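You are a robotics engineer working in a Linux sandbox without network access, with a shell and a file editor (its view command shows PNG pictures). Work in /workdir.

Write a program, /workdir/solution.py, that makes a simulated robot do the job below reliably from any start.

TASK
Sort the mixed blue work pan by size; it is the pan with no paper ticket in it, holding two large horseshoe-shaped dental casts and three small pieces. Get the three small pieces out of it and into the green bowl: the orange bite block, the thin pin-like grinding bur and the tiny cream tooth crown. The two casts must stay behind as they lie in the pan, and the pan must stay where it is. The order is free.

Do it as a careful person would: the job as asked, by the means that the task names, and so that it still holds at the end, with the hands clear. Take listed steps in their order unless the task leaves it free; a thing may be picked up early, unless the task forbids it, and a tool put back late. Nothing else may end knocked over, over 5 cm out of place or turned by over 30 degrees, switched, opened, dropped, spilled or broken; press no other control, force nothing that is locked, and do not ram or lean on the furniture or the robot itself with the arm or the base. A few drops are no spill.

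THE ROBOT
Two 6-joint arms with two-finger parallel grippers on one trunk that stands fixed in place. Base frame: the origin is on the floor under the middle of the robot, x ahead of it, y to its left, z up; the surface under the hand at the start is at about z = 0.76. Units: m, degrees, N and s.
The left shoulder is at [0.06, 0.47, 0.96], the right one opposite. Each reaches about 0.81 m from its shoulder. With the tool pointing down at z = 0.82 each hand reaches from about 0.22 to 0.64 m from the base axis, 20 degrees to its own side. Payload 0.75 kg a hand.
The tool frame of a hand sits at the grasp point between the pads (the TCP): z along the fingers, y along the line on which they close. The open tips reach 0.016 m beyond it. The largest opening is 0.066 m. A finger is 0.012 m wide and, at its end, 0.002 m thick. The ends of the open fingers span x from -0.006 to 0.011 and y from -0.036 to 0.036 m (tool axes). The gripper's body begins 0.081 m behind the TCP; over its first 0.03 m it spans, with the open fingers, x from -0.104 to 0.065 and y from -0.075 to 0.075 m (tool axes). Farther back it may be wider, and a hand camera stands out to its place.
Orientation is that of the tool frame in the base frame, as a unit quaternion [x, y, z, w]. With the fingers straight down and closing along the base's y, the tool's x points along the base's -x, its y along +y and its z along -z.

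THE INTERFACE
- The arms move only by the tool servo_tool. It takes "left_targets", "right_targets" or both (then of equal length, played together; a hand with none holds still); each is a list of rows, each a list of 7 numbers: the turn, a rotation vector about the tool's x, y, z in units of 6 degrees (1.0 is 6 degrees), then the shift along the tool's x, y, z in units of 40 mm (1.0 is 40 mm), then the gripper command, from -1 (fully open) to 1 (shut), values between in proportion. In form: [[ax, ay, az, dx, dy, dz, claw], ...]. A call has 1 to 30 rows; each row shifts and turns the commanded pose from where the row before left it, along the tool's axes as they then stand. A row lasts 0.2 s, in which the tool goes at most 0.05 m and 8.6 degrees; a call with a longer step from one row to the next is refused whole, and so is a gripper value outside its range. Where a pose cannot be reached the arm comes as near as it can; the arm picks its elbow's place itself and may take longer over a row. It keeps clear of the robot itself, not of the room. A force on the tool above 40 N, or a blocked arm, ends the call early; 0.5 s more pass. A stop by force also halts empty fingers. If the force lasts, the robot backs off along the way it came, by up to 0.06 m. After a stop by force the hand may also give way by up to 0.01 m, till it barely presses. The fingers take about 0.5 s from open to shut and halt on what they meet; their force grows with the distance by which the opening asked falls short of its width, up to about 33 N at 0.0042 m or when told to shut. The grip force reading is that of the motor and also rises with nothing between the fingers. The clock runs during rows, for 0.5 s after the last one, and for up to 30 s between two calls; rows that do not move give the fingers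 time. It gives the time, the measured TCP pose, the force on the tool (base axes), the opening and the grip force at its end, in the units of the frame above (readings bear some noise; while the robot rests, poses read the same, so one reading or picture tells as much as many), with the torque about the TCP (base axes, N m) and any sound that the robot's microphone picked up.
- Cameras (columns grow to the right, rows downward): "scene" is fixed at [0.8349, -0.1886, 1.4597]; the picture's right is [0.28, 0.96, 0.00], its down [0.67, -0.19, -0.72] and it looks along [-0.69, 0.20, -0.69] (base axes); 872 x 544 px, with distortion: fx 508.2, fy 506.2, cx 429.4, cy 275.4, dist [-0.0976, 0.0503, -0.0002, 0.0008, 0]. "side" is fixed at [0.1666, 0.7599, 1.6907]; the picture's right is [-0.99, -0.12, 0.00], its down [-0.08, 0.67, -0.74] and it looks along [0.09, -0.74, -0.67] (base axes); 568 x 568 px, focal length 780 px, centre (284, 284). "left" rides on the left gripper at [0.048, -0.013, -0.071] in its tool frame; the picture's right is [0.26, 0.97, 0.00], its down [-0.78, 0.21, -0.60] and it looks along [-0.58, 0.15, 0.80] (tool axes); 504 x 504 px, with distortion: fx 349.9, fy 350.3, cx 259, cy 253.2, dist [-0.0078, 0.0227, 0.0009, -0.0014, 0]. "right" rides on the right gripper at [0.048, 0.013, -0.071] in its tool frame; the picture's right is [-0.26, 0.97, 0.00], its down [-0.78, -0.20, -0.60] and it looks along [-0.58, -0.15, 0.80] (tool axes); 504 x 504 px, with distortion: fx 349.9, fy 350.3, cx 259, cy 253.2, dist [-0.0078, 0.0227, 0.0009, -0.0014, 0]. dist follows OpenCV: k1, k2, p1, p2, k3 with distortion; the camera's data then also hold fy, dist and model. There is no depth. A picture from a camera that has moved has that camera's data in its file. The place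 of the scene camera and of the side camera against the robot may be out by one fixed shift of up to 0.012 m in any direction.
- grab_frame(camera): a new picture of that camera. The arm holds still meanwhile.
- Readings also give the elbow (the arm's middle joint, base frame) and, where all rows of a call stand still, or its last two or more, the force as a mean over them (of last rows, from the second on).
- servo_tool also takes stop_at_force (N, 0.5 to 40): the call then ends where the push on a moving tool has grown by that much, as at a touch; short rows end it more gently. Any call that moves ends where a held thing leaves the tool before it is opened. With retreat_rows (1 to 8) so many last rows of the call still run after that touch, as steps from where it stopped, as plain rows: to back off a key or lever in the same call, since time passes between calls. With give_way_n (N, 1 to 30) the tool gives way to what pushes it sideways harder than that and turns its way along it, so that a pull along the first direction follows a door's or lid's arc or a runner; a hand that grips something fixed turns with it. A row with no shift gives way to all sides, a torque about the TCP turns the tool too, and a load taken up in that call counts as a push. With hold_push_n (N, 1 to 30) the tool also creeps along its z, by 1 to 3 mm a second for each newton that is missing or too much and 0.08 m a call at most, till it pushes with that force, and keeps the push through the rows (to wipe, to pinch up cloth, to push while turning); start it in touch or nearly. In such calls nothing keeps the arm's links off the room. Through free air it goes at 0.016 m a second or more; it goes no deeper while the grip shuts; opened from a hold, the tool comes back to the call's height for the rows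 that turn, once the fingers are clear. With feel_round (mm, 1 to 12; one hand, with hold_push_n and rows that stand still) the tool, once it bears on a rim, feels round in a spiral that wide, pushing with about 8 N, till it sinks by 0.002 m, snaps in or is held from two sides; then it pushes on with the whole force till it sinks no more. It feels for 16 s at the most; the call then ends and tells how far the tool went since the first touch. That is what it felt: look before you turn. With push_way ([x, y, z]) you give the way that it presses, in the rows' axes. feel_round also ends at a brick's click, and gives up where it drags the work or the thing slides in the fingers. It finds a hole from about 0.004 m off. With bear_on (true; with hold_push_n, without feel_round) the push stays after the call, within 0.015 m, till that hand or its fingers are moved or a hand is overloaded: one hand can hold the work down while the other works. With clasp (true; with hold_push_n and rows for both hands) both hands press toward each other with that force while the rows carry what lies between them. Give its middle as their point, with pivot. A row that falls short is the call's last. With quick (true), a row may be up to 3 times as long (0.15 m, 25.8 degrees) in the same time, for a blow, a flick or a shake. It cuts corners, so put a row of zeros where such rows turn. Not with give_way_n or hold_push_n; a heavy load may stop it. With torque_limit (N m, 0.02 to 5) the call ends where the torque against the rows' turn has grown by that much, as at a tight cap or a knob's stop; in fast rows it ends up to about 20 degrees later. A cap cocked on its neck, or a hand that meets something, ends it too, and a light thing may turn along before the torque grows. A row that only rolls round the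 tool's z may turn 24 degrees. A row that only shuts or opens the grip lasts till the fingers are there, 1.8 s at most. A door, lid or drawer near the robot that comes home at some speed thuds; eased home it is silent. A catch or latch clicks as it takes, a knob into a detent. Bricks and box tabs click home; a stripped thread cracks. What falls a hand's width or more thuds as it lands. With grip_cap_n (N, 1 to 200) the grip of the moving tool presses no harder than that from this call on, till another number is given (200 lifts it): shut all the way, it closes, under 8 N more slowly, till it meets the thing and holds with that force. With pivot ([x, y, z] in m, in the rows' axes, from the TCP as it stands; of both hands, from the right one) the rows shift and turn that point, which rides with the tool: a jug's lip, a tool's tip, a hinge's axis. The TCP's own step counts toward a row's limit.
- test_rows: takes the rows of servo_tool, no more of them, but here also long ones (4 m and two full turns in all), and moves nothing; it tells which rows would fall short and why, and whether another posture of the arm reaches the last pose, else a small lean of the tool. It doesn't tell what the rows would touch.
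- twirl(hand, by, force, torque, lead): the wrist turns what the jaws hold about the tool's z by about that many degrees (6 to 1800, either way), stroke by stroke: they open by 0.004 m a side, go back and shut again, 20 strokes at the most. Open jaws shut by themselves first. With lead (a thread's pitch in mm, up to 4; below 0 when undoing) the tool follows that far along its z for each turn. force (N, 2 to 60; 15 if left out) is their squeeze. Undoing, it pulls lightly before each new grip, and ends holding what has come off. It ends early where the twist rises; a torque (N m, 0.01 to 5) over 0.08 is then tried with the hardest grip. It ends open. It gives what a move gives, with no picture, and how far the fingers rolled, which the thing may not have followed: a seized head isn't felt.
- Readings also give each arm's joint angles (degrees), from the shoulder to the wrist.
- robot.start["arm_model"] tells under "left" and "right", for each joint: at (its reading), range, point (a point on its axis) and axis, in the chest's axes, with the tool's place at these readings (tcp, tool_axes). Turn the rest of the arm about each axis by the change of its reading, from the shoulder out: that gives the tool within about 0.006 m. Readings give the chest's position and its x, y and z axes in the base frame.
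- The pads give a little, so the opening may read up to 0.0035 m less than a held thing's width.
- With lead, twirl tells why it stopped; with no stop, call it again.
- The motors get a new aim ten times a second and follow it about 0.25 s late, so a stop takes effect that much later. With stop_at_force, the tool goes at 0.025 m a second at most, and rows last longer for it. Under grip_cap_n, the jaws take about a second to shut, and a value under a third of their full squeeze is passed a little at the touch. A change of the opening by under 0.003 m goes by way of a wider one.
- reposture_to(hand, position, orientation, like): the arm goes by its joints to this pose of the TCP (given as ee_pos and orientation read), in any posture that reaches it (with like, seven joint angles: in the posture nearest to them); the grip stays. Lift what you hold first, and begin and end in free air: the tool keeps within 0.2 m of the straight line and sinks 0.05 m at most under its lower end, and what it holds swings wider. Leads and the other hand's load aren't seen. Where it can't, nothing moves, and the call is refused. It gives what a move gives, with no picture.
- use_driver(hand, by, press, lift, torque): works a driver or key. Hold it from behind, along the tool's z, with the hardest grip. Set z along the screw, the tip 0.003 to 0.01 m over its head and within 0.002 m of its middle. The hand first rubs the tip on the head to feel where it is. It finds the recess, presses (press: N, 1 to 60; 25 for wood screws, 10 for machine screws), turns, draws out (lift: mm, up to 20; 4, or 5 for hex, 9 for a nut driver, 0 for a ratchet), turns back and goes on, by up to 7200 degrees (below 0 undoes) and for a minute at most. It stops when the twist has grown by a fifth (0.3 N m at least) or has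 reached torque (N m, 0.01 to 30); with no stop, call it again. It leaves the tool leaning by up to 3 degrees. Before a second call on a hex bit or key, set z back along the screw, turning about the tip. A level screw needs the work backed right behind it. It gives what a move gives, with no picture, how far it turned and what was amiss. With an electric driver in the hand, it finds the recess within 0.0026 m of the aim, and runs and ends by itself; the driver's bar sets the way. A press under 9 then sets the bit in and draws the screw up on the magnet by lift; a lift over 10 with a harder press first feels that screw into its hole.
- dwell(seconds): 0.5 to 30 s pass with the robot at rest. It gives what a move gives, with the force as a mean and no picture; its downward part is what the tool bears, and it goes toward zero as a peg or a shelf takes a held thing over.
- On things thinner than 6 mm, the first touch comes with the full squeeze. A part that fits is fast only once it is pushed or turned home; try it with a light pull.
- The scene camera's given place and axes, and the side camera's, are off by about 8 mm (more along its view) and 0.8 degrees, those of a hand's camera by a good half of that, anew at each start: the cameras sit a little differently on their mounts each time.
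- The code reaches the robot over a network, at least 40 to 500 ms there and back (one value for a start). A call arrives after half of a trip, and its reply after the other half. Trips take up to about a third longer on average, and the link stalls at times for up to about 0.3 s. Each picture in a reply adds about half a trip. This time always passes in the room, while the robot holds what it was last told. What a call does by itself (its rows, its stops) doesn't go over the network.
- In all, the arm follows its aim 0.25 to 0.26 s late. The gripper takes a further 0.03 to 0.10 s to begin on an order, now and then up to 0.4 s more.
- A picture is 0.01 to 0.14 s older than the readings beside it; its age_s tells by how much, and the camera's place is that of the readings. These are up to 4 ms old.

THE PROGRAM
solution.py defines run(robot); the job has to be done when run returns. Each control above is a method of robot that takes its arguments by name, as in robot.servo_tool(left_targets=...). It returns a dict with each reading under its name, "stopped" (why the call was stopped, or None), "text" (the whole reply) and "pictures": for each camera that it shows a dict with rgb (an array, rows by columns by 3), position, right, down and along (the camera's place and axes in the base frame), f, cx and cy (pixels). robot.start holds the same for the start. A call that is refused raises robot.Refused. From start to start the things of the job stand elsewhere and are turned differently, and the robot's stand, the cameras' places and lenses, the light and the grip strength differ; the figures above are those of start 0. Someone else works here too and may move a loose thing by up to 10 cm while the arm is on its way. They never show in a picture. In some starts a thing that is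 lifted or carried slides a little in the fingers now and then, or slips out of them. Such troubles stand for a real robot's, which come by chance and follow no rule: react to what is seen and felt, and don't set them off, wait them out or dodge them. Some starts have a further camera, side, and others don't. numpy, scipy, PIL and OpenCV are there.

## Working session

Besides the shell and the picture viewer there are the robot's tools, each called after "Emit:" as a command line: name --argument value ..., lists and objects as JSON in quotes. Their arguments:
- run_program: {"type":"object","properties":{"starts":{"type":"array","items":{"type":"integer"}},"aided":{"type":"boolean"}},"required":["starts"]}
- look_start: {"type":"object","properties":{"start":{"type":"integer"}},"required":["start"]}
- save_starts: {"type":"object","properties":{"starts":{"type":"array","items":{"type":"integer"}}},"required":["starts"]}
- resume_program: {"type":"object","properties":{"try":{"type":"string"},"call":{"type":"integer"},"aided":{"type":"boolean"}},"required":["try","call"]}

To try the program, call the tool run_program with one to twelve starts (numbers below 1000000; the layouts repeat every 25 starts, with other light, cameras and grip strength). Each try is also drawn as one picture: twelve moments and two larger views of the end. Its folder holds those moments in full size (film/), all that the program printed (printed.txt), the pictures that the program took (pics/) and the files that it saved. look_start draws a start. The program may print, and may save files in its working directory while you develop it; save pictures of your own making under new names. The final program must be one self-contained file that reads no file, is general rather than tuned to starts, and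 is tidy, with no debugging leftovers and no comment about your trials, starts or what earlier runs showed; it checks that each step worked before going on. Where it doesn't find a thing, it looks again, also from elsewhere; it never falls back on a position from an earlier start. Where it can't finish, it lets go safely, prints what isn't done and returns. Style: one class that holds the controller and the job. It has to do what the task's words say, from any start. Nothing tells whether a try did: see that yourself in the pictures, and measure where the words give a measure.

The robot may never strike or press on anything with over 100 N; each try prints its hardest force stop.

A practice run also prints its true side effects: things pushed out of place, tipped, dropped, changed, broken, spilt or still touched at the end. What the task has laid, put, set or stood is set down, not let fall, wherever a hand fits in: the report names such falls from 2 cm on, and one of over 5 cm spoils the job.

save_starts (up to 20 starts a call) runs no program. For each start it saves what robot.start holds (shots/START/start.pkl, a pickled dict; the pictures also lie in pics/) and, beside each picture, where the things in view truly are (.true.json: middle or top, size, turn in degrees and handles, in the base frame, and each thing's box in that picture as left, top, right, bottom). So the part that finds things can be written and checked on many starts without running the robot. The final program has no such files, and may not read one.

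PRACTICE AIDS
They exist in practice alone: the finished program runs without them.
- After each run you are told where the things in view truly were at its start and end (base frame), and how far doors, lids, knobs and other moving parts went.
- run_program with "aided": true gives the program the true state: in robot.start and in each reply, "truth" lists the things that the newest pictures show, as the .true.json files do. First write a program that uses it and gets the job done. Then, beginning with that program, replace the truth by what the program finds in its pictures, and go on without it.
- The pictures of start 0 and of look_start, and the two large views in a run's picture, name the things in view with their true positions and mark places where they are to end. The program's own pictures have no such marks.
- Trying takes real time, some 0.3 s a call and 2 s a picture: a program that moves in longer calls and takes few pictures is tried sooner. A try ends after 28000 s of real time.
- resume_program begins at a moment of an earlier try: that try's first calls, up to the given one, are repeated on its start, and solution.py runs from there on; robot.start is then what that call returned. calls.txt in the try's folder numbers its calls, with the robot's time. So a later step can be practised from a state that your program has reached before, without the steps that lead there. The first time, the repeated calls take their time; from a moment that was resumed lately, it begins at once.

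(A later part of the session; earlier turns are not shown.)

```bash
cd /workdir; ls; wc -l src/*; cat dev/mk.sh; cat src/p0_head.py src/p1_kin.py
```

```text
dev
pics
runs
shots
solution.py
src
start0
  257 src/p0_head.py
   76 src/p1_kin.py
  345 src/p2_est.py
  127 src/p3_det.py
  295 src/p4_move.py
  233 src/p5_job.py
 1333 total
#!/bin/bash
# mk.sh [hookfile]: builds dev/core.py (final form) and solution.py (with dev hooks if given)
cd /workdir; cat src/p?_*.py > dev/core.py
if [ -n "$1" ]; then cat dev/core.py "$@" > solution.py; fi
"""Moves the bite block, the bur and the crown out of the blue work pan into the green bowl."""
from collections import namedtuple
from functools import reduce
from itertools import product
from types import SimpleNamespace

import cv2
import numpy as np
from scipy.spatial.transform import Rotation

HANDS = ("left", "right")
FIXED_CAMERAS = ("scene", "side")
TABLE = 0.76

# The pan in its own frame: origin on the table under its middle, y along it, the low end at -y.
PAN_RIM, PAN_OUT, PAN_IN = 0.0815, 0.0775, 0.0746
PAN_LIP, PAN_SLOPE, PAN_FLOOR_END, PAN_END = -0.1695, -0.0935, 0.160, 0.1645
PAN_FLOOR, PAN_LIP_HEIGHT, PAN_HEIGHT = 0.003, 0.032, 0.075
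CAST_HEIGHT = 0.031

# The bowl: its inner radius at some heights over the table, and its rim.
BOWL_HEIGHTS, BOWL_RADII = (0.004, 0.018, 0.045, 0.085), (0.028, 0.039, 0.051, 0.060)
BOWL_FLOOR, BOWL_HEIGHT, BOWL_RIM = 0.004, 0.085, 0.0635

# The gripper in the tool frame: the point between its tips, and the outline of a shut finger.
TIP = np.array([0.004, 0.0, 0.0152])
FINGER = np.array([(0.0188, 0.0238, -0.035), (0.0088, 0.0018, 0.0152), (0.0088, 0.0, 0.0152),
                   (-0.001, 0.0, 0.0152), (-0.0208, 0.0053, -0.04)])
FULL_OPENING = 0.066

# A way to take a piece: the angle of the fingers to its length, by how many degrees they may well be
# turned and rolled against it and how far shifted along it, the opening, and the cost of this way.
Way = namedtuple("Way", "angle skew roll slide opening cost")

# Each piece: its size as it lies; the heights at which its outline is sought, the probes that pair a
# point on it with points beside it, and the merit of a sure find; the force to hold it with, the
# height of the tips over the floor and the ways to take it.
PIECES = {
    "bur": SimpleNamespace(
        size=(0.027, 0.0024, 0.003), levels=[0.0015], sure=0.65,
        probes=([((x, 0), (x, 0.003), (x, -0.003)) for x in np.linspace(-0.012, 0.012, 13)]
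                + [((0.011 * s, 0), (x * s, 0)) for x in (0.016, 0.0175, 0.02) for s in (-1, 1)]),
        force=7.5, tips=0.0, ways=[Way(0, 15, 4, 0.003, 0.014, 0), Way(90, 10, 1.5, 0.001, 0.038, 12)]),
    "crown": SimpleNamespace(
        size=(0.010, 0.010, 0.010), levels=[0.002, 0.008], sure=0.7,
        probes=[np.outer((0.0028, r), (np.cos(a), np.sin(a)))
                for r in (0.008, 0.0115) for a in np.radians(np.arange(0, 360, 22.5))],
        force=12, tips=0.0025, ways=[Way(0, None, 6, 0.001, 0.025, 0), Way(0, None, 6, 0.001, 0.019, 3)]),
    "bite block": SimpleNamespace(
        size=(0.050, 0.026, 0.012), levels=[0.002, 0.011], sure=0.62,
        probes=([((x, 0.0105 * s), (x, 0.0165 * s)) for x in np.linspace(-0.018, 0.018, 7) for s in (-1, 1)]
                + [((0.019 * s, y), (0.027 * s, y)) for y in np.linspace(-0.009, 0.009, 4) for s in (-1, 1)]),
        force=15, tips=0.003, ways=[Way(0, 6, 4, 0.005, 0.046, 0), Way(0, 5, 4, 0.005, 0.037, 2),
                                    Way(90, 5, 2.5, 0.003, 0.063, 5)]),
}
FAINT = 0.45
RELEASE_GAP = 0.010
LEAST_ROOM = 0.002
ROUNDS = 3

# Heights of the tips over the table. The hands stay low, as a lamp hangs over the bench.
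PARK_HEIGHT, ENTRY_HEIGHT, CARRY_HEIGHT = 0.16, 0.14, 0.105
HOVER = 0.04

# From where to look into the pan: the hand's turn, and its place across and along the pan.
VIEWPOINTS = ((0, -0.015, 0.03), (0, -0.05, 0.01), (-1.3, -0.015, 0.02), (1.3, -0.015, 0.01),
              (0, 0.02, -0.03), (0, -0.015, -0.09))

# Near full stretch the joints' friction reads as a large force, so the wrist stays this far in.
EASY_STRETCH, MOST_STRETCH = 0.90, 0.955

# Per joint: half of the band within which friction holds it still, and the band's middle.
DEAD_BAND = np.radians([0.17, 1.16, 0.4, 0.1, 0.22, 0.13])
SAG = np.radians([0.0, -0.77, 0.12, 0.05, -0.2, 0.0])

# The estimated state: pan, bowl, the error of each camera's mount and of each arm's joint readings.
STATE = {"pan": np.arange(0, 3), "bowl": np.arange(3, 5), "scene": np.arange(5, 11),
         "side": np.arange(11, 17), "left": np.arange(17, 23), "right": np.arange(23, 29),
         "left arm": np.arange(29, 35), "right arm": np.arange(35, 41)}
PAN_SPREAD, BOWL_SPREAD = np.array([0.012, 0.012, 0.05]), np.array([0.012, 0.012])
JOINT_SPREAD, TIP_SPREAD, MOUNT_SPREAD = np.radians([2.0, 1.0, 1.5, 4.0, 2.5, 2.0]), 0.008, 0.0004
SPREAD = np.r_[PAN_SPREAD, BOWL_SPREAD, ([0.01] * 3 + [0.01] * 3) * 2,
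               ([0.006] * 3 + [MOUNT_SPREAD] * 3) * 2, JOINT_SPREAD, JOINT_SPREAD]

# The shifts of a hand's camera on its mount that are tried against the outline of the fingers.
MOUNT_SHIFTS = 0.0007 * np.array([cell for cell in product(range(-21, 22), repeat=3) if np.dot(cell, cell) < 450])

DOWN = np.diag([-1.0, 1.0, -1.0, 1.0])

# The pictures that are laid flat: the size of a cell, half their extent and the floor's height.
CELL = 0.0005
PLAN_SIZE = {"pan": np.array([0.085, 0.17]), "bowl": np.array([0.05, 0.05])}
FLOOR = {"pan": PAN_FLOOR, "bowl": BOWL_FLOOR}

inv = np.linalg.inv
norm = np.linalg.norm


def frame(turn=(0, 0, 0), shift=(0, 0, 0)):
    """The 4 x 4 transform with this rotation vector and shift."""
    result = np.eye(4)
    result[:3, :3] = cv2.Rodrigues(np.array(turn, float))[0]
    result[:3, 3] = shift
    return result


def placed(pose, position):
    """The pose with its orientation kept, at another position."""
    result = pose.copy()
    result[:3, 3] = position
    return result


def raised(pose, height):
    return frame(shift=(0, 0, height)) @ pose


def backed(pose, distance):
    """The tool's pose, drawn back along its fingers."""
    return pose @ frame(shift=(0, 0, -distance))


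def turn_of(pose):
    return Rotation.from_matrix(pose[:3, :3]).as_rotvec()


def apply(pose, points):
    return np.asarray(points, float) @ pose[:3, :3].T + pose[:3, 3]


def unit(vectors):
    return vectors / (norm(vectors, axis=-1, keepdims=True) + 1e-12)


def wrapped(angle):
    return (angle + np.pi) % (2 * np.pi) - np.pi


def disc(radius):
    return cv2.getStructuringElement(cv2.MORPH_ELLIPSE, (2 * radius + 1,) * 2)


def sample(image, pixels, outside=np.nan):
    """The image at a two-dimensional array of pixel positions."""
    return cv2.remap(image, pixels.astype(np.float32), None, cv2.INTER_LINEAR,
                     borderMode=cv2.BORDER_CONSTANT, borderValue=(outside,) * 3)


def shifter(maps, margin=64):
    """A function that gives every second cell of these maps, shifted by some cells in x and y."""
    rows, columns = maps[0, ::2, ::2].shape
    padded = np.pad(maps, ((0, 0), (margin, margin), (margin, margin)), constant_values=np.nan)
    quarters = {(x, y): padded[:, y::2, x::2].copy() for x in (0, 1) for y in (0, 1)}

    def shifted(cells):
        x, y = cells + margin
        return quarters[x % 2, y % 2][:, y // 2:y // 2 + rows, x // 2:x // 2 + columns]
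    return shifted


def warmth(rgb):
    """How orange these colours are."""
    red, green, blue = np.moveaxis(rgb, -1, 0)
    return (red - blue) / (red + 20) * (red > green)


def filled(colour_map):
    """The regions of a colour map, with their holes filled."""
    mask = (colour_map > 0.35).astype(np.uint8)
    contours = cv2.findContours(mask, cv2.RETR_EXTERNAL, cv2.CHAIN_APPROX_SIMPLE)[0]
    return cv2.drawContours(mask, contours, -1, 1, cv2.FILLED)


def project(picture, camera, points):
    """Pixels of the points, for a camera whose pose is given in the points' frame."""
    local = (points - camera[:3, 3]) @ camera[:3, :3]
    depth = np.maximum(local[..., 2], 1e-3)
    x, y = local[..., 0] / depth, local[..., 1] / depth
    k1, k2, p1, p2, k3 = picture.get("dist", np.zeros(5))
    r = np.minimum(x * x + y * y, 2.0)
    u = x * k + 2 * p1 * x * y + p2 * (r + 2 * x * x)
    v = y * k + 2 * p2 * x * y + p1 * (r + 2 * y * y)
    return np.stack([picture["f"] * u + picture["cx"],
                     picture.get("fy", picture["f"]) * v + picture["cy"]], -1)


def outward_normals(picture, camera, points, along, outward):
    """The normals, in the picture, of edges that run along and face outward at the points."""
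    pixels, ahead, away = (project(picture, camera, points + 1e-3 * step) for step in (0, along, outward))
    normals = unit(ahead - pixels)[:, ::-1] * (-1, 1)
    return normals * np.sign(((away - pixels) * normals).sum(1, keepdims=True))


def step_table(image, pixels, normals, reach, width):
    """How much the image falls along each normal, at every offset from -reach to reach."""
    offsets = np.arange(-reach - width, reach + width + 1)
    profile = sample(image, pixels[:, None] + offsets[None, :, None] * normals[:, None])
    n = 2 * reach + 1
    table = sum(profile[:, i:i + n] - profile[:, width + 1 + i:width + 1 + i + n]
                for i in range(width)) / width
    return np.nan_to_num(table if table.ndim == 2 else norm(table, axis=2))


def strongest_step(image, pixels, normals, reach, width):
    """Offset and size of the strongest step along each normal, near ones preferred."""
    table = step_table(image, pixels, normals, reach, width)
    best = (table * (1 - 0.3 * np.linspace(-1, 1, 2 * reach + 1) ** 2)).argmax(1)
    best = np.clip(best, 1, 2 * reach - 1)
    before, at, after = (table[np.arange(len(best)), best + i] for i in (-1, 0, 1))
    fraction = 0.5 * (before - after) / np.minimum(before - 2 * at + after, -1e-6)
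    return best - reach + np.clip(fraction, -1, 1), at


def line_points(lines, spacing, least=2):
    """Evenly spaced points on the lines, and the direction of the line at each."""
    points, directions = [], []
    for a, b in np.array(lines, float):
        n = max(least, int(norm(b - a) / spacing))
        points.append(a + np.outer((np.arange(n) + 0.5) / n, b - a))
        directions.append(np.tile(unit(b - a), (n, 1)))
    return np.vstack(points), np.vstack(directions)


def pan_wall_height(y):
    return np.interp(y, [PAN_LIP, PAN_SLOPE], [PAN_LIP_HEIGHT, PAN_HEIGHT])


def pan_hit(origin, rays, half_width):
    """How many of its own lengths each ray goes before it meets the pan, in the pan's frame."""
    nearest = np.full(len(rays), np.inf)
    walls = ((0, half_width), (0, -half_width), (1, PAN_END), (1, PAN_LIP + 0.002), (2, PAN_FLOOR))
    for axis, level in walls:
        length = (level - origin[axis]) / np.where(rays[:, axis] == 0, 1e-9, rays[:, axis])
        x, y, z = (origin + length[:, None] * rays).T
        hit = ((length > 0) & (abs(x) < half_width + 1e-6) & (y > PAN_LIP) & (y < PAN_END + 1e-6)
               & (z > 0) & (z < pan_wall_height(y)))
        nearest = np.where(hit, np.minimum(nearest, length), nearest)
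    return nearest


class PanSorter:
    """Finds the pan and the bowl, keeps the arms calibrated on them and moves the pieces."""

    def __init__(self, robot):
        self.robot = robot
        self.reading = robot.start
        self.random = np.random.default_rng(0)
        self.state = np.zeros(len(SPREAD))
        self.covariance = np.diag(SPREAD ** 2)
        self.arms = {hand: self.make_arm(hand) for hand in HANDS}
        self.working_hand = None
        self.spots = {}
        self.cast_votes = 0
        self.cast_distance = None
        self.delivered = []

    # ---- Kinematics ----

    def make_arm(self, hand):
        model = self.robot.start["arm_model"][hand]
        used = [0, 1, 3, 4, 5, 6]
        chest = np.eye(4)
        chest[:3, :3] = np.transpose(self.robot.start["chest axes"])
        chest[:3, 3] = self.robot.start["chest position"]
        tool = frame(Rotation.from_matrix(np.transpose(model["tool_axes"])).as_rotvec(), model["tcp"])
        points = apply(chest, np.array(model["point"])[used])
        shoulder, elbow, wrist = points[[1, 2, 4]]
        return SimpleNamespace(
            used=used, home=np.radians(model["at"])[used], points=points, tool=chest @ tool,
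            axes=unit(np.array(model["axis"])[used] @ chest[:3, :3].T),
            shoulder=shoulder, length=norm(elbow - shoulder) + norm(wrist - elbow),
            wrist=apply(inv(chest @ tool), wrist) - TIP,
            mount=inv(self.read_pose(hand)) @ self.given_pose(self.robot.start["pictures"][hand]),
            mount_votes=-0.15 * (norm(MOUNT_SHIFTS, axis=1) / 0.0035) ** 2, mount_shift=np.zeros(3),
            band=DEAD_BAND.copy(), slack=-SAG, opening=FULL_OPENING, missed={name: [] for name in PIECES},
            shut_width=None, holds=None, load=None, taken_at=None, seen_at=None)

    def read_pose(self, hand):
        turn = Rotation.from_quat(self.reading[hand + "_orientation"]).as_rotvec()
        return frame(turn, self.reading[hand + "_ee_pos"])

    def read_joints(self, hand):
        return np.radians(self.reading[hand + "_joint angles"])[self.arms[hand].used]

    def forward(self, hand, joints):
        """The tool's pose at these joint angles, and its Jacobian (shift, then turn)."""
        arm = self.arms[hand]
        pose, points, axes = np.eye(4), [], []
        for point, axis, angle in zip(arm.points, arm.axes, joints - arm.home):
            points.append(apply(pose, point))
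            axes.append(pose[:3, :3] @ axis)
            turn = frame(axis * angle)
            pose = pose @ placed(turn, point - turn[:3, :3] @ point)
        pose = pose @ arm.tool
        return pose, np.hstack([np.cross(axes, pose[:3, 3] - points), axes]).T

    def inverse(self, hand, target, joints):
        """The joint angles near the given ones that put the tool at the target."""
        for _ in range(30):
            pose, jacobian = self.forward(hand, joints)
            error = np.r_[target[:3, 3] - pose[:3, 3], turn_of(target @ inv(pose))]
            if norm(error) < 1e-6:
                break
            step = np.linalg.solve(jacobian.T @ jacobian + 1e-7 * np.eye(6), jacobian.T @ error)
            joints = joints + step * min(1, 0.3 / abs(step).max())
        return joints

    def true_pose(self, hand, joints, read_pose, state):
        """Where the tool is, given its readings and the estimated errors of the joints."""
        true = self.forward(hand, joints + state[STATE[hand + " arm"]])[0]
        return true @ inv(self.forward(hand, joints)[0]) @ read_pose

    def tips(self, hand):
        """The pose of the point between the fingertips."""
        tool = self.true_pose(hand, self.read_joints(hand), self.read_pose(hand), self.state)
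        return tool @ frame(shift=TIP)

    def stretch(self, hand, tips):
        """How far the arm is stretched at a pose of the tips (or at several); 1 is straight."""
        arm = self.arms[hand]
        wrist = tips[..., :3, :3] @ arm.wrist + tips[..., :3, 3]
        return norm(wrist - arm.shoulder, axis=-1) / arm.length

    def leaned(self, hand, tips, stretch):
        """The pose, leaned towards the shoulder as little as keeps the arm within that stretch."""
        axis = unit(np.cross([0, 0, 1], self.arms[hand].shoulder - tips[:3, 3]))
        for angle in np.radians(np.arange(0, 35, 0.25)):
            pose = placed(frame(axis * angle) @ tips, tips[:3, 3])
            if self.stretch(hand, pose) <= stretch:
                break
        return pose
```

```bash
cd /workdir; cat src/p2_est.py
```

```text
    # ---- Where the pan, the bowl, the cameras and the hands truly are ----

    @staticmethod
    def given_pose(picture):
        axes = np.transpose([picture["right"], picture["down"], picture["along"]])
        return frame(Rotation.from_matrix(axes).as_rotvec(), picture["position"])

    @staticmethod
    def frame_of(thing, state):
        place = state[STATE[thing]]
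        return frame((0, 0, place[2] if thing == "pan" else 0), (place[0], place[1], TABLE))

    def make_view(self, camera, picture):
        """A picture with its colour maps and, for a hand's camera, the arm's readings."""
        rgb = cv2.GaussianBlur(picture["rgb"].astype(np.float32), (0, 0), 0.7)
        red, green, blue = cv2.split(rgb)
        blueness = np.maximum(0.96 * blue - (red + green) / 2 - 8, 0) * (blue > green)
        greenness = np.maximum(green - np.maximum(red, blue) - 2, 0)
        view = SimpleNamespace(
            camera=camera, picture=picture, rgb=rgb,
            blueness=np.minimum(blueness, 90) if camera in HANDS else blueness, greenness=greenness,
            blue=np.minimum(blueness / (45 + 0.08 * blue), 1),
            green=np.minimum(greenness / (green + 30) / 0.14, 1))
        if camera in HANDS:
            view.joints, view.tool = self.read_joints(camera), self.read_pose(camera)
            view.opening = self.reading[camera + "_grip_width"]
        return view

    def grab(self, camera):
        return self.make_view(camera, self.robot.grab_frame(camera=camera)["pictures"][camera])

    def camera_pose(self, view, thing=None, state=None):
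        """The view's camera in the frame of "pan", "bowl" or "tool", else in the base frame."""
        state = self.state if state is None else state
        error = state[STATE[view.camera]]
        if view.camera in HANDS:
            pose = frame(error[:3], TIP) @ frame(shift=error[3:] - TIP) @ self.arms[view.camera].mount
            if thing != "tool":
                pose = self.true_pose(view.camera, view.joints, view.tool, state) @ pose
        else:
            pose = self.given_pose(view.picture)
            pose = placed(frame(error[:3]) @ pose, pose[:3, 3] + error[3:])
        return inv(self.frame_of(thing, state)) @ pose if thing in STATE else pose

    def unhidden(self, view, margin=4):
        """A map of the picture: 1 where no finger is in the way."""
        mask = np.ones_like(view.blue)
        if view.camera in HANDS:
            camera = self.camera_pose(view, "tool")
            outline = np.vstack([(0.021, 0.06, -0.036), (0.021, 0.02, -0.036), FINGER[1:],
                                 (-0.03, 0.008, -0.066), (-0.03, 0.06, -0.066), (0.0, 0.07, -0.05)])
            for side in (-1, 1):
                local = apply(inv(camera), (outline + (0, view.opening / 2, 0)) * (1, side, 1))
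                pixels = local[:, :2] / np.maximum(local[:, 2:], 0.004) * view.picture["f"]
                pixels += view.picture["cx"], view.picture["cy"]
                cv2.fillPoly(mask, [pixels.round().astype(np.int32)], 0)
        return cv2.erode(mask, disc(margin))

    def edge_set(self, view, thing, state, points, along, outward, free, image, least, fine=None):
        """Those of the edge points that lie in the picture, with their pixels and normals.
        Across such an edge the image has a step of the least size; the fine image places it."""
        camera = self.camera_pose(view, thing, state)
        pixels = project(view.picture, camera, points)
        normals = outward_normals(view.picture, camera, points, along, outward)
        keep = (points - camera[:3, 3]) @ camera[:3, 2] > 0.025
        if len(points):
            keep &= sample(free, pixels[None], 0)[0] > 0.99
        return SimpleNamespace(thing=thing, points=points[keep], pixels=pixels[keep],
                               normals=normals[keep], image=image, least=least, fine=fine,
                               outline=fine is not None)

    def pan_edges(self, view, state, free):
        """The pan's outline against its surroundings, and the creases round its floor."""
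        eye = self.camera_pose(view, "pan", state)[:3, 3]
        free = free * (cv2.dilate(cv2.erode(view.green, disc(2)), disc(7)) < 0.5)
        spacing = 0.006 if view.camera in HANDS else 0.011
        top, low, floor = PAN_HEIGHT, PAN_LIP_HEIGHT, PAN_FLOOR
        outline = [((-PAN_RIM, PAN_END, top), (PAN_RIM, PAN_END, top)),
                   ((-PAN_RIM, PAN_LIP, low), (PAN_RIM, PAN_LIP, low))]
        creases = [((-PAN_IN, PAN_FLOOR_END, floor), (PAN_IN, PAN_FLOOR_END, floor))]
        for s in (-1, 1):
            outline += [((s * PAN_RIM, PAN_SLOPE, top), (s * PAN_RIM, PAN_END, top)),
                        ((s * PAN_OUT, PAN_SLOPE, top), (s * PAN_OUT, -PAN_END, low))]
            creases += [((s * PAN_IN, -PAN_FLOOR_END, floor), (s * PAN_IN, PAN_FLOOR_END, floor))]
            if view.camera not in HANDS:
                outline += [((s * PAN_OUT, -PAN_END, 0), (s * PAN_OUT, PAN_END, 0)),
                            ((-PAN_OUT, s * PAN_END, 0), (PAN_OUT, s * PAN_END, 0))]

        points, along = line_points(outline, spacing, 24)
        across = unit(np.cross(points - eye, along))
        ahead, behind = (np.isfinite(pan_hit(eye, points - eye + s * 0.005 * across, PAN_OUT + 0.0015))
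                         for s in (1, -1))
        seen = ahead != behind
        outward = np.where(ahead[:, None], -across, across)
        edges = [self.edge_set(view, "pan", state, points[seen], along[seen], outward[seen], free,
                               view.blue, 0.3, view.blueness)]
        points, along = line_points(creases, spacing)
        seen = pan_hit(eye, points * (0.95, 0.97, 1) - eye, PAN_RIM - 0.003) > 0.999
        return edges + [self.edge_set(view, "pan", state, points[seen], along[seen],
                                      np.cross(points - eye, along)[seen], free, view.rgb, 10)]

    def bowl_edges(self, view, state, free):
        """The part of the bowl's rim that stands out against its surroundings."""
        eye = self.camera_pose(view, "bowl", state)[:3, 3]
        angles = np.linspace(0, 2 * np.pi, 60, endpoint=False)
        radial = np.c_[np.cos(angles), np.sin(angles), 0 * angles]
        points = BOWL_RIM * radial + (0, 0, BOWL_HEIGHT)
        seen = ((eye - points) * (radial - (0, 0, 0.15))).sum(1) < 0
        return [self.edge_set(view, "bowl", state, points[seen], np.cross([0, 0, 1], radial[seen]),
                              radial[seen], free, view.green, 0.4, view.greenness)]

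    def linearise(self, view, edges, state, index):
        """How far each edge point lies outside its pixel, and how that changes with the state."""
        def offsets(x):
            return np.concatenate([
                ((project(view.picture, self.camera_pose(view, e.thing, x), e.points) - e.pixels)
                 * e.normals).sum(1) for e in edges])

        at = offsets(state)
        jacobian = np.zeros((len(at), len(state)))
        for i in index:
            jacobian[:, i] = (offsets(state + 1e-6 * np.eye(len(state))[i]) - at) / 1e-6
        return at, jacobian

    def rough_fit(self, view, edges, index):
        """The likely state that best lays the outlines on the picture, by a random search."""
        edges = [e for e in edges if e.outline and len(e.points)]
        state = self.state.copy()
        if not edges:
            return state
        root = np.linalg.cholesky(self.covariance[np.ix_(index, index)])
        effect = self.linearise(view, edges, state, index)[1][:, index] @ root
        spread = np.percentile(norm(effect, axis=1), 80)
        if spread < 2.5:
            return state
        reach = int(min(4 * spread, 90))
        mean, shape = np.zeros(len(index)), np.eye(len(index))
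        for share in (0.6, 0.5, 0.4, 0.3, 0.2, 0.15):
            width = int(np.clip(share * spread, 3, 16))
            table = np.vstack([step_table(e.image, e.pixels, e.normals, reach, width)
                               for e in edges]).clip(0, 1)
            tries = self.random.multivariate_normal(mean, shape, 2500)
            columns = np.clip((tries @ effect.T).round().astype(int) + reach, 0, 2 * reach)
            score = table[np.arange(len(table)), columns].sum(1) - 0.5 * (tries ** 2).sum(1)
            best = tries[np.argsort(-score)[:100]]
            mean, shape = best.mean(0), 1.3 * np.cov(best.T)
        state[index] += root @ mean
        return state

    @staticmethod
    def match(edges, reach):
        """Move the edge points' pixels onto the edges in the picture; drop those that find none."""
        offset, size = strongest_step(edges.image, edges.pixels, edges.normals, reach, 3)
        if edges.outline:
            rough = edges.pixels + offset[:, None] * edges.normals
            offset += strongest_step(edges.fine, rough, edges.normals, 3, 2)[0]
        found = size > edges.least
        edges.pixels = (edges.pixels + offset[:, None] * edges.normals)[found]
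        edges.points, edges.normals = edges.points[found], edges.normals[found]

    def fit(self, view, things):
        """A Kalman update on the outlines of these things: state, covariance and, for each thing,
        how many of its outline's points fit and how many were in view."""
        free = self.unhidden(view)
        makers = [{"pan": self.pan_edges, "bowl": self.bowl_edges}[thing] for thing in things]
        index = np.concatenate([STATE[part] for part in (view.camera, view.camera + " arm", *things) if part in STATE])
        state = self.rough_fit(view, [e for make in makers for e in make(view, self.state, free)], index)
        prior = information = inv(self.covariance)
        for reach in (12, 7, 4, 4):
            edges = [e for make in makers for e in make(view, state, free)
                     if len(e.points) and (reach < 7 or e.outline)]
            expected = [len(e.points) for e in edges]
            support = {thing: (0, 0) for thing in things}
            if not edges:
                return self.state, self.covariance, support
            for e in edges:
                self.match(e, reach)
            offsets, jacobian = self.linearise(view, edges, state, index)
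            noise, origin = max(0.8, reach / 4), state
            for _ in range(5):
                left = offsets + jacobian @ (state - origin)
                weighted = jacobian.T / (4 * (noise ** 2 + left ** 2))
                information = prior + weighted @ jacobian
                state = state - np.linalg.solve(information, weighted @ left + prior @ (state - self.state))
        fits = np.split(abs(left) < (4 if view.camera in HANDS else 1.5), np.cumsum([len(e.points) for e in edges]))
        for e, fit, count in zip(edges, fits, expected):
            if e.outline:
                support[e.thing] = (fit.sum(), count)
        return state, inv(information), support

    def fit_mount(self, view):
        """Find how the hand's camera sits, from the outline of the dark fingers in all views so far."""
        arm = self.arms[view.camera]
        a, b, c, d, e = FINGER + (0, view.opening / 2, 0)
        lines = [(b + 0.04 * (a - b), b + 0.6 * (a - b)), (c + 0.1 * (d - c), c + 0.9 * (d - c)),
                 (d + 0.05 * (e - d), d + 0.55 * (e - d))]
        points, along = line_points(lines, 0.003)
        points, along, outward = (np.vstack([x, x * (1, -1, 1)]) for x in (points, along, points - (a + c + e) / 3))
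        normals = outward_normals(view.picture, arm.mount, points, along, outward)[:, None]
        image = 2 * view.rgb.max(2) - view.rgb.min(2)
        steps = []
        for shifts in np.array_split(MOUNT_SHIFTS, 4):
            pixels = project(view.picture, arm.mount, points[:, None] - shifts)
            steps.append(np.nan_to_num(sample(image, pixels + 2 * normals) - sample(image, pixels - 2 * normals)))
        steps = np.hstack(steps)
        arm.mount_votes = votes = arm.mount_votes + (steps / (abs(steps) + 60)).sum(0)

        near = norm(MOUNT_SHIFTS - MOUNT_SHIFTS[votes.argmax()], axis=1) < 0.003
        weights = near * (votes - votes.max() + 0.1 * abs(votes.max())).clip(0) ** 2
        shift = weights @ MOUNT_SHIFTS / weights.sum()
        gain = self.covariance[:, STATE[view.camera][3:]] / MOUNT_SPREAD ** 2
        self.state, arm.mount_shift = self.state + gain @ (shift - arm.mount_shift), shift

    def loosen(self, part, spread):
        """Allow for a change of this much in a part of the state."""
        self.covariance[STATE[part], STATE[part]] += np.square(spread)

    def reset(self, part, value, spread):
        self.state, self.covariance = self.state.copy(), self.covariance.copy()
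        self.state[STATE[part]] = value
        self.covariance[STATE[part]] = self.covariance[:, STATE[part]] = 0
        self.loosen(part, spread)

    def guess(self, thing, views):
        """Where the silhouette of the bowl, or of a blue pan that holds something orange, best
        covers its colour in the views; None if no view shows that colour on the bench."""
        if thing == "bowl":
            corners = [(r * np.cos(a), r * np.sin(a), z) for a in np.radians(np.arange(0, 360, 20))
                       for r, z in ((0.03, 0), (BOWL_RADII[2], BOWL_HEIGHTS[2]), (BOWL_RIM, BOWL_HEIGHT))]
        else:
            corners = [(x, y, z) for x in (-PAN_RIM, PAN_RIM) for y in (PAN_LIP, *np.linspace(PAN_SLOPE, PAN_END, 7))
                       for z in (0, pan_wall_height(y))]
        maps, seeds = [], []
        for view in views:
            camera, picture = self.camera_pose(view), view.picture
            mask = filled(view.green if thing == "bowl" else view.blue)
            orange = np.clip(4 * warmth(view.rgb) - 0.4, 0, 1)
            worth = mask - 0.4 + 5 * mask * orange * (thing == "pan")
            maps.append((picture, camera, (worth * self.unhidden(view))[::2, ::2].astype(np.float32)))
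            _, _, stats, middles = cv2.connectedComponentsWithStats(mask)
            for i in 1 + np.argsort(-stats[1:, cv2.CC_STAT_AREA])[:3]:
                pixel = (middles[i] - (picture["cx"], picture["cy"])) / picture["f"]
                ray = camera[:3, :3] @ np.r_[pixel, 1]
                point = camera[:3, 3] + ray * (TABLE + 0.04 - camera[2, 3]) / min(ray[2], -1e-3)
                if stats[i, cv2.CC_STAT_AREA] > 500 and norm(point[:2]) < 0.75:
                    seeds.append(point[:2])

        def score(place):
            points = apply(frame((0, 0, place[2]), (place[0], place[1], TABLE)), corners)
            total = 0
            for picture, camera, worth in maps:
                ahead = points[(points - camera[:3, 3]) @ camera[:3, 2] > 0.03]
                if len(ahead):
                    hull = cv2.convexHull((project(picture, camera, ahead) / 2).round().astype(np.int32))
                    inside = cv2.fillConvexPoly(np.zeros_like(worth), hull, 1)
                    scale = norm(points.mean(0) - camera[:3, 3]) / picture["f"]
                    total += np.vdot(inside, worth) * min(scale, 0.0015) ** 2
            return total

        def climb(place):
            best = score(place)
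            for size in (8, 4, 2, 1):
                steps = size * np.diag([0.003, 0.003, 0.02])[:len(STATE[thing])]
                for _ in range(6):
                    value, near = max(((score(place + s), place + s) for s in (*steps, *-steps)),
                                      key=lambda pair: pair[0])
                    if value <= best:
                        break
                    best, place = value, near
            return best, place[:len(STATE[thing])]

        yaws = [0] if thing == "bowl" else np.radians(np.arange(0, 360, 20))
        starts = sorted((np.r_[seed, yaw] for seed in seeds for yaw in yaws), key=score)[-8:]
        return max(map(climb, starts), key=lambda pair: pair[0])[1] if starts else None

    def locate(self, thing, views):
        """Search the whole bench for the pan or the bowl; True if its outline fits somewhere."""
        guess = self.guess(thing, views)
        if guess is None:
            return False
        before, results = (self.state, self.covariance), []
        starts = [guess] if thing == "bowl" else [guess, guess + (0, 0, np.pi)]
        if self.state[STATE[thing]].any():
            starts.append(self.state[STATE[thing]])
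        for start in starts:
            self.state, self.covariance = before
            self.reset(thing, start, BOWL_SPREAD if thing == "bowl" else PAN_SPREAD)
            total = 0
            for view in views:
                state, covariance, support = self.fit(view, [thing])
                fitting, expected = support[thing]
                if fitting >= max(10, 0.3 * expected):
                    self.state, self.covariance, total = state, covariance, total + fitting
            results.append((total, self.state, self.covariance))
        total, self.state, self.covariance = max(results, key=lambda r: r[0])
        if total < (12 if thing == "bowl" else 35):
            self.state, self.covariance = before
            return False
        return True

    def survey_bench(self, things, views=()):
        """Find these things afresh with the fixed cameras and the given views."""
        cameras = [c for c in FIXED_CAMERAS if c in self.robot.start["pictures"]]
        views = [self.grab(camera) for camera in cameras] + list(views)
        return all([self.locate(thing, views) for thing in things])

    def look(self, hand):
        """Take a picture with the hand's camera and correct the estimates by it. Whatever a view
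        from above the rims does not show where it was is searched for."""
        view, arm = self.grab(hand), self.arms[hand]
        if arm.seen_at is None:
            shift = np.zeros((3, len(self.state)))
            shift[:, STATE[hand + " arm"]] = self.forward(hand, view.joints)[1][:3] / TIP_SPREAD
            self.covariance = inv(inv(self.covariance) + shift.T @ shift)
        else:
            self.loosen(hand + " arm", 0.003 + 0.02 * np.minimum(abs(view.joints - arm.seen_at), 0.3))
        arm.seen_at = view.joints

        if view.opening > 0.013 and not arm.holds:
            self.fit_mount(view)
        lost = self.follow(view)
        if lost and self.tips(hand)[2, 3] > TABLE + BOWL_HEIGHT:
            self.survey_bench(lost, [view])
            self.follow(view)
        return view

    def follow(self, view):
        """Correct the estimates by a view, allowing for a nudge if that fits it clearly better.
        Returns the things that are not where they were."""
        before = self.covariance.copy()
        state, covariance, support = self.fit(view, ["pan", "bowl"])
        doubtful = [thing for thing, (fitting, expected) in support.items() if fitting < 0.85 * expected - 2]
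        if doubtful:
            for thing in doubtful:
                self.loosen(thing, PAN_SPREAD if thing == "pan" else BOWL_SPREAD)
            nudged = self.fit(view, ["pan", "bowl"])
            self.covariance = before
            if sum(nudged[2][thing][0] - support[thing][0] for thing in support) >= 5:
                state, covariance, support = nudged
        lost = [thing for thing, (fitting, expected) in support.items() if expected >= 15 and fitting < 0.4 * expected]
        if not lost:
            self.state, self.covariance = state, covariance
        view.support = support
        return lost
```

```bash
cd /workdir; cat src/p5_job.py
```

```text
    # ---- The job ----

    def rise(self, hand):
        """Bring the tips up out of the pan or the bowl, if they are down in one."""
        tips = self.tips(hand)
        depth = TABLE + CARRY_HEIGHT - tips[2, 3]
        if depth < 0.012:
            return True
        x, y, z = apply(inv(self.frame_of("pan", self.state)), tips[:3, 3])
        if abs(x) > PAN_OUT or abs(y) > PAN_END:
            return self.go(hand, raised(tips, depth), step=0.015)
        gate = self.aloft(hand, self.gate(tips[:3, 3]), tips)
        return self.go(hand, backed(tips, max(0, HOVER + 0.01 - z)), gate, step=0.015)

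    def park(self, hand, inwards=0.0):
        """Draw the hand back towards the robot, then down and to its own side, turned inwards by this angle."""
        self.rise(hand)
        tips, side = self.tips(hand), self.arms[hand].shoulder[1]
        if hand == self.working_hand:
            back = self.aloft(hand, self.over_bowl(CARRY_HEIGHT + 0.01), tips)
            self.working_hand = None
        else:
            back = frame(shift=(-0.04, 0, 0)) @ tips
        self.go(hand, back, placed(back, (*back[:2, 3], TABLE + PARK_HEIGHT)), step=0.03, within=0.015)
        rest = frame((0, 0, -np.sign(side) * inwards), (0.21, 0.72 * side, TABLE + PARK_HEIGHT)) @ DOWN
        self.go(hand, *self.turning_to(hand, rest), step=0.035, within=0.015)

    def find_bench(self):
        """Park the hands and find the pan and the bowl, if need be with the hands' cameras too."""
        views = []
        for inwards in (0, 0.9, 0.4):
            for hand in HANDS:
                self.park(hand, inwards)
                if inwards:
                    views.append(self.grab(hand))
            if self.survey_bench(["pan", "bowl"], views):
                return True
        return False

    def bring(self, hand):
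        """Park the other hand, and bring this one over the bowl, where it finds its bearings."""
        if hand == self.working_hand:
            return
        if self.working_hand:
            self.park(self.working_hand)
        arm = self.arms[hand]
        if arm.shut_width is None:
            arm.shut_width = self.grip(hand, 0, PIECES["bur"].force)
        arm.opening = FULL_OPENING
        self.working_hand = hand
        for _ in range(3):
            entry = self.aloft(hand, self.over_bowl(ENTRY_HEIGHT), self.facing_pan(hand))
            self.go(hand, *self.turning_to(hand, entry), step=0.03, within=0.008)
            self.look(hand)
            if norm(self.over_bowl(ENTRY_HEIGHT) - self.tips(hand)[:3, 3]) < 0.035:
                break

    def fly_to(self, hand, position, like):
        self.rise(hand)
        return self.go(hand, *self.turning_to(hand, self.aloft(hand, position, like)), step=0.025, within=0.006)

    def search_pan(self, hand, name):
        """Look into the pan, from several sides if need be, until the piece is seen."""
        self.rise(hand)
        self.arms[hand].opening = FULL_OPENING
        self.spots.pop(name, None)
        for turn, x, y in VIEWPOINTS:
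            pan, facing = self.frame_of("pan", self.state), self.facing_pan(hand)
            self.fly_to(hand, apply(pan, (0, y, CARRY_HEIGHT)) - x * facing[:3, 0], frame((0, 0, turn)) @ facing)
            view = self.look(hand)
            seen = [other for other in PIECES if other not in self.delivered and self.sight(view, other)]
            self.map_casts(view)
            if name in seen:
                return True
        return False

    def still_holds(self, hand):
        """False if the fingers are meant to hold a piece and do not read as if they did."""
        arm = self.arms[hand]
        if not arm.holds:
            return True
        length, width, _ = PIECES[arm.holds].size
        gap = self.reading[hand + "_grip_width"] - arm.shut_width
        return self.reading[hand + "_grip_force"] > 1.5 and max(0.7 * width - 0.002, 0.00055) < gap < 1.5 * length

    def line_up(self, name, hand, grasp):
        """Bring the open fingers down to just over the piece, by sight; False if it is not there
        or no longer lies so that this grasp will do."""
        self.fly_to(hand, self.gate(grasp.pose[:3, 3]), grasp.pose)
        self.sight(self.look(hand), name)
        if not self.still_suits(name, hand, grasp):
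            return False
        low = PIECES[name].size[2] + 0.007
        self.go(hand, backed(self.grasp_pose(name, hand, grasp), HOVER), step=0.015, within=0.005)
        for attempt in range(4):
            if not (self.sight(self.look(hand), name) and self.still_suits(name, hand, grasp)):
                return False
            target = self.grasp_pose(name, hand, grasp)
            off = norm(target[:2, 3] - self.tips(hand)[:2, 3])
            if attempt and off < 0.005:
                return True
            if off > 0.005:
                self.go(hand, raised(target, low + 0.014), step=0.012)
            if self.lower(hand, raised(target, low)):
                return False
        return False

    def pick(self, name, hand, grasp):
        """Take the piece and lift it off the pan's floor; True if it is in the fingers."""
        piece, arm = PIECES[name], self.arms[hand]
        arm.opening = grasp.opening
        if not self.line_up(name, hand, grasp):
            return False

        target = self.grasp_pose(name, hand, grasp)
        touched = self.lower(hand, target, 0.008 if name == "bur" else 0.0)
        if self.tips(hand)[2, 3] > target[2, 3] + 0.0075 - piece.tips or (name == "bur" and not touched):
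            return False
        self.grip(hand, 0, piece.force)
        self.loosen("pan", (0.002, 0.002, 0.01))
        arm.holds, arm.taken_at = name, self.tips(hand)
        if not self.still_holds(hand):
            arm.holds = None
            self.grip(hand, grasp.opening)
            return False

        spot = self.spots.pop(name)
        box = np.array(list(product((-0.5, 0.5), (-0.5, 0.5), (0, 1)))) * piece.size
        lying = self.frame_of("pan", self.state) @ frame((0, 0, spot.angle), (*spot.place, PAN_FLOOR))
        arm.load = apply(inv(arm.taken_at) @ lying, box)
        self.go(hand, backed(arm.taken_at, HOVER), step=0.012, within=0.008)
        return self.still_holds(hand)

    def set_down(self, hand, target):
        """Lower the held piece to the target and let go of it; False if it slips out before."""
        arm = self.arms[hand]
        if self.still_holds(hand):
            self.go(hand, raised(target, 0.015), step=0.015, within=0.005)
        if self.still_holds(hand):
            self.lower(hand, target)
        if not self.still_holds(hand):
            return False
        force, arm.holds = PIECES[arm.holds].force, None
        self.grip(hand, self.reading[hand + "_grip_width"] + RELEASE_GAP, force)
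        self.go(hand, raised(target, 0.025), step=0.008, within=0.008)
        return True

    def put(self, name, hand):
        """Carry the held piece over to the bowl and set it down there; True if it was let go there."""
        like = self.tips(hand)
        way = (self.gate(like[:3, 3]), self.over_bowl(CARRY_HEIGHT))
        self.go(hand, *(self.aloft(hand, position, like) for position in way), within=0.008)
        for _ in range(5):
            if not self.still_holds(hand):
                return False
            self.look(hand)
            target = self.release_pose(name, hand)
            if target is None:
                return False
            above = raised(target, TABLE + CARRY_HEIGHT - target[2, 3])
            near = norm(above[:3, 3] - self.tips(hand)[:3, 3]) < 0.02
            self.go(hand, *self.turning_to(hand, above))
            if near:
                self.loosen("bowl", (0.002, 0.002))
                return self.set_down(hand, target)
        return False

    def put_back(self, hand):
        """Empty the hand: whatever it still holds goes back to where it was taken."""
        arm = self.arms[hand]
        if arm.holds and self.still_holds(hand):
            self.fly_to(hand, self.gate(arm.taken_at[:3, 3]), arm.taken_at)
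            self.go(hand, backed(arm.taken_at, HOVER), step=0.015)
            self.set_down(hand, raised(arm.taken_at, 0.002))
        arm.holds = None

    def in_bowl(self, name, hand):
        """Look down into the bowl; True if the piece is seen there."""
        arm, tips = self.arms[hand], self.tips(hand)
        if norm(tips[:2, 3] - self.over_bowl(0)[:2]) > 0.025:
            self.fly_to(hand, self.over_bowl(CARRY_HEIGHT), tips)
        arm.opening = max(arm.opening, 0.03)
        self.go(hand, self.aloft(hand, self.over_bowl(0.075), self.tips(hand)), step=0.015, within=0.008)
        found = self.candidates(self.look(hand), name, "bowl")
        return "bite block" not in self.delivered and any(spot.merit > PIECES[name].sure for spot in found)

    def transfer(self, name):
        """One try at getting the piece from the pan into the bowl; True if it is there."""
        if not self.search_pan(self.working_hand, name):
            return self.in_bowl(name, self.working_hand)
        grasps = {hand: self.plan_grasp(name, hand) for hand in HANDS}
        hand = min(HANDS, key=lambda hand: grasps[hand].cost + 4 * (hand != self.working_hand))
        grasp = grasps[hand]
        if hand != self.working_hand:
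            self.bring(hand)
            if not self.search_pan(hand, name):
                return False
            grasp = self.plan_grasp(name, hand)
        if not np.isfinite(grasp.cost):
            return False
        if self.pick(name, hand, grasp) and self.put(name, hand):
            return self.in_bowl(name, hand) or not self.search_pan(hand, name)
        self.put_back(hand)
        self.arms[hand].missed[name].append(self.yaw_of(grasp.pose))
        return False

    def sort(self):
        if not self.find_bench():
            print("The work pan or the green bowl was not found.")
            return
        gate = placed(DOWN, self.gate(self.over_bowl(0)))
        self.bring(min(HANDS, key=lambda hand: self.stretch(hand, gate)))
        for _, name, _ in product(range(ROUNDS), PIECES, range(2)):
            if name not in self.delivered and self.transfer(name):
                self.delivered.append(name)

    def clear_away(self):
        if self.working_hand:
            self.put_back(self.working_hand)
            self.park(self.working_hand)

    def run(self):
        for stage in (self.sort, self.clear_away):
            try:
                stage()
            except self.robot.Refused as refusal:
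                print("The robot refused a call:", refusal)
        missing = [name for name in PIECES if name not in self.delivered]
        print("Not seen in the bowl: " + ", ".join(missing) if missing else "All three pieces are in the bowl.")


def run(robot):
    PanSorter(robot).run()
```

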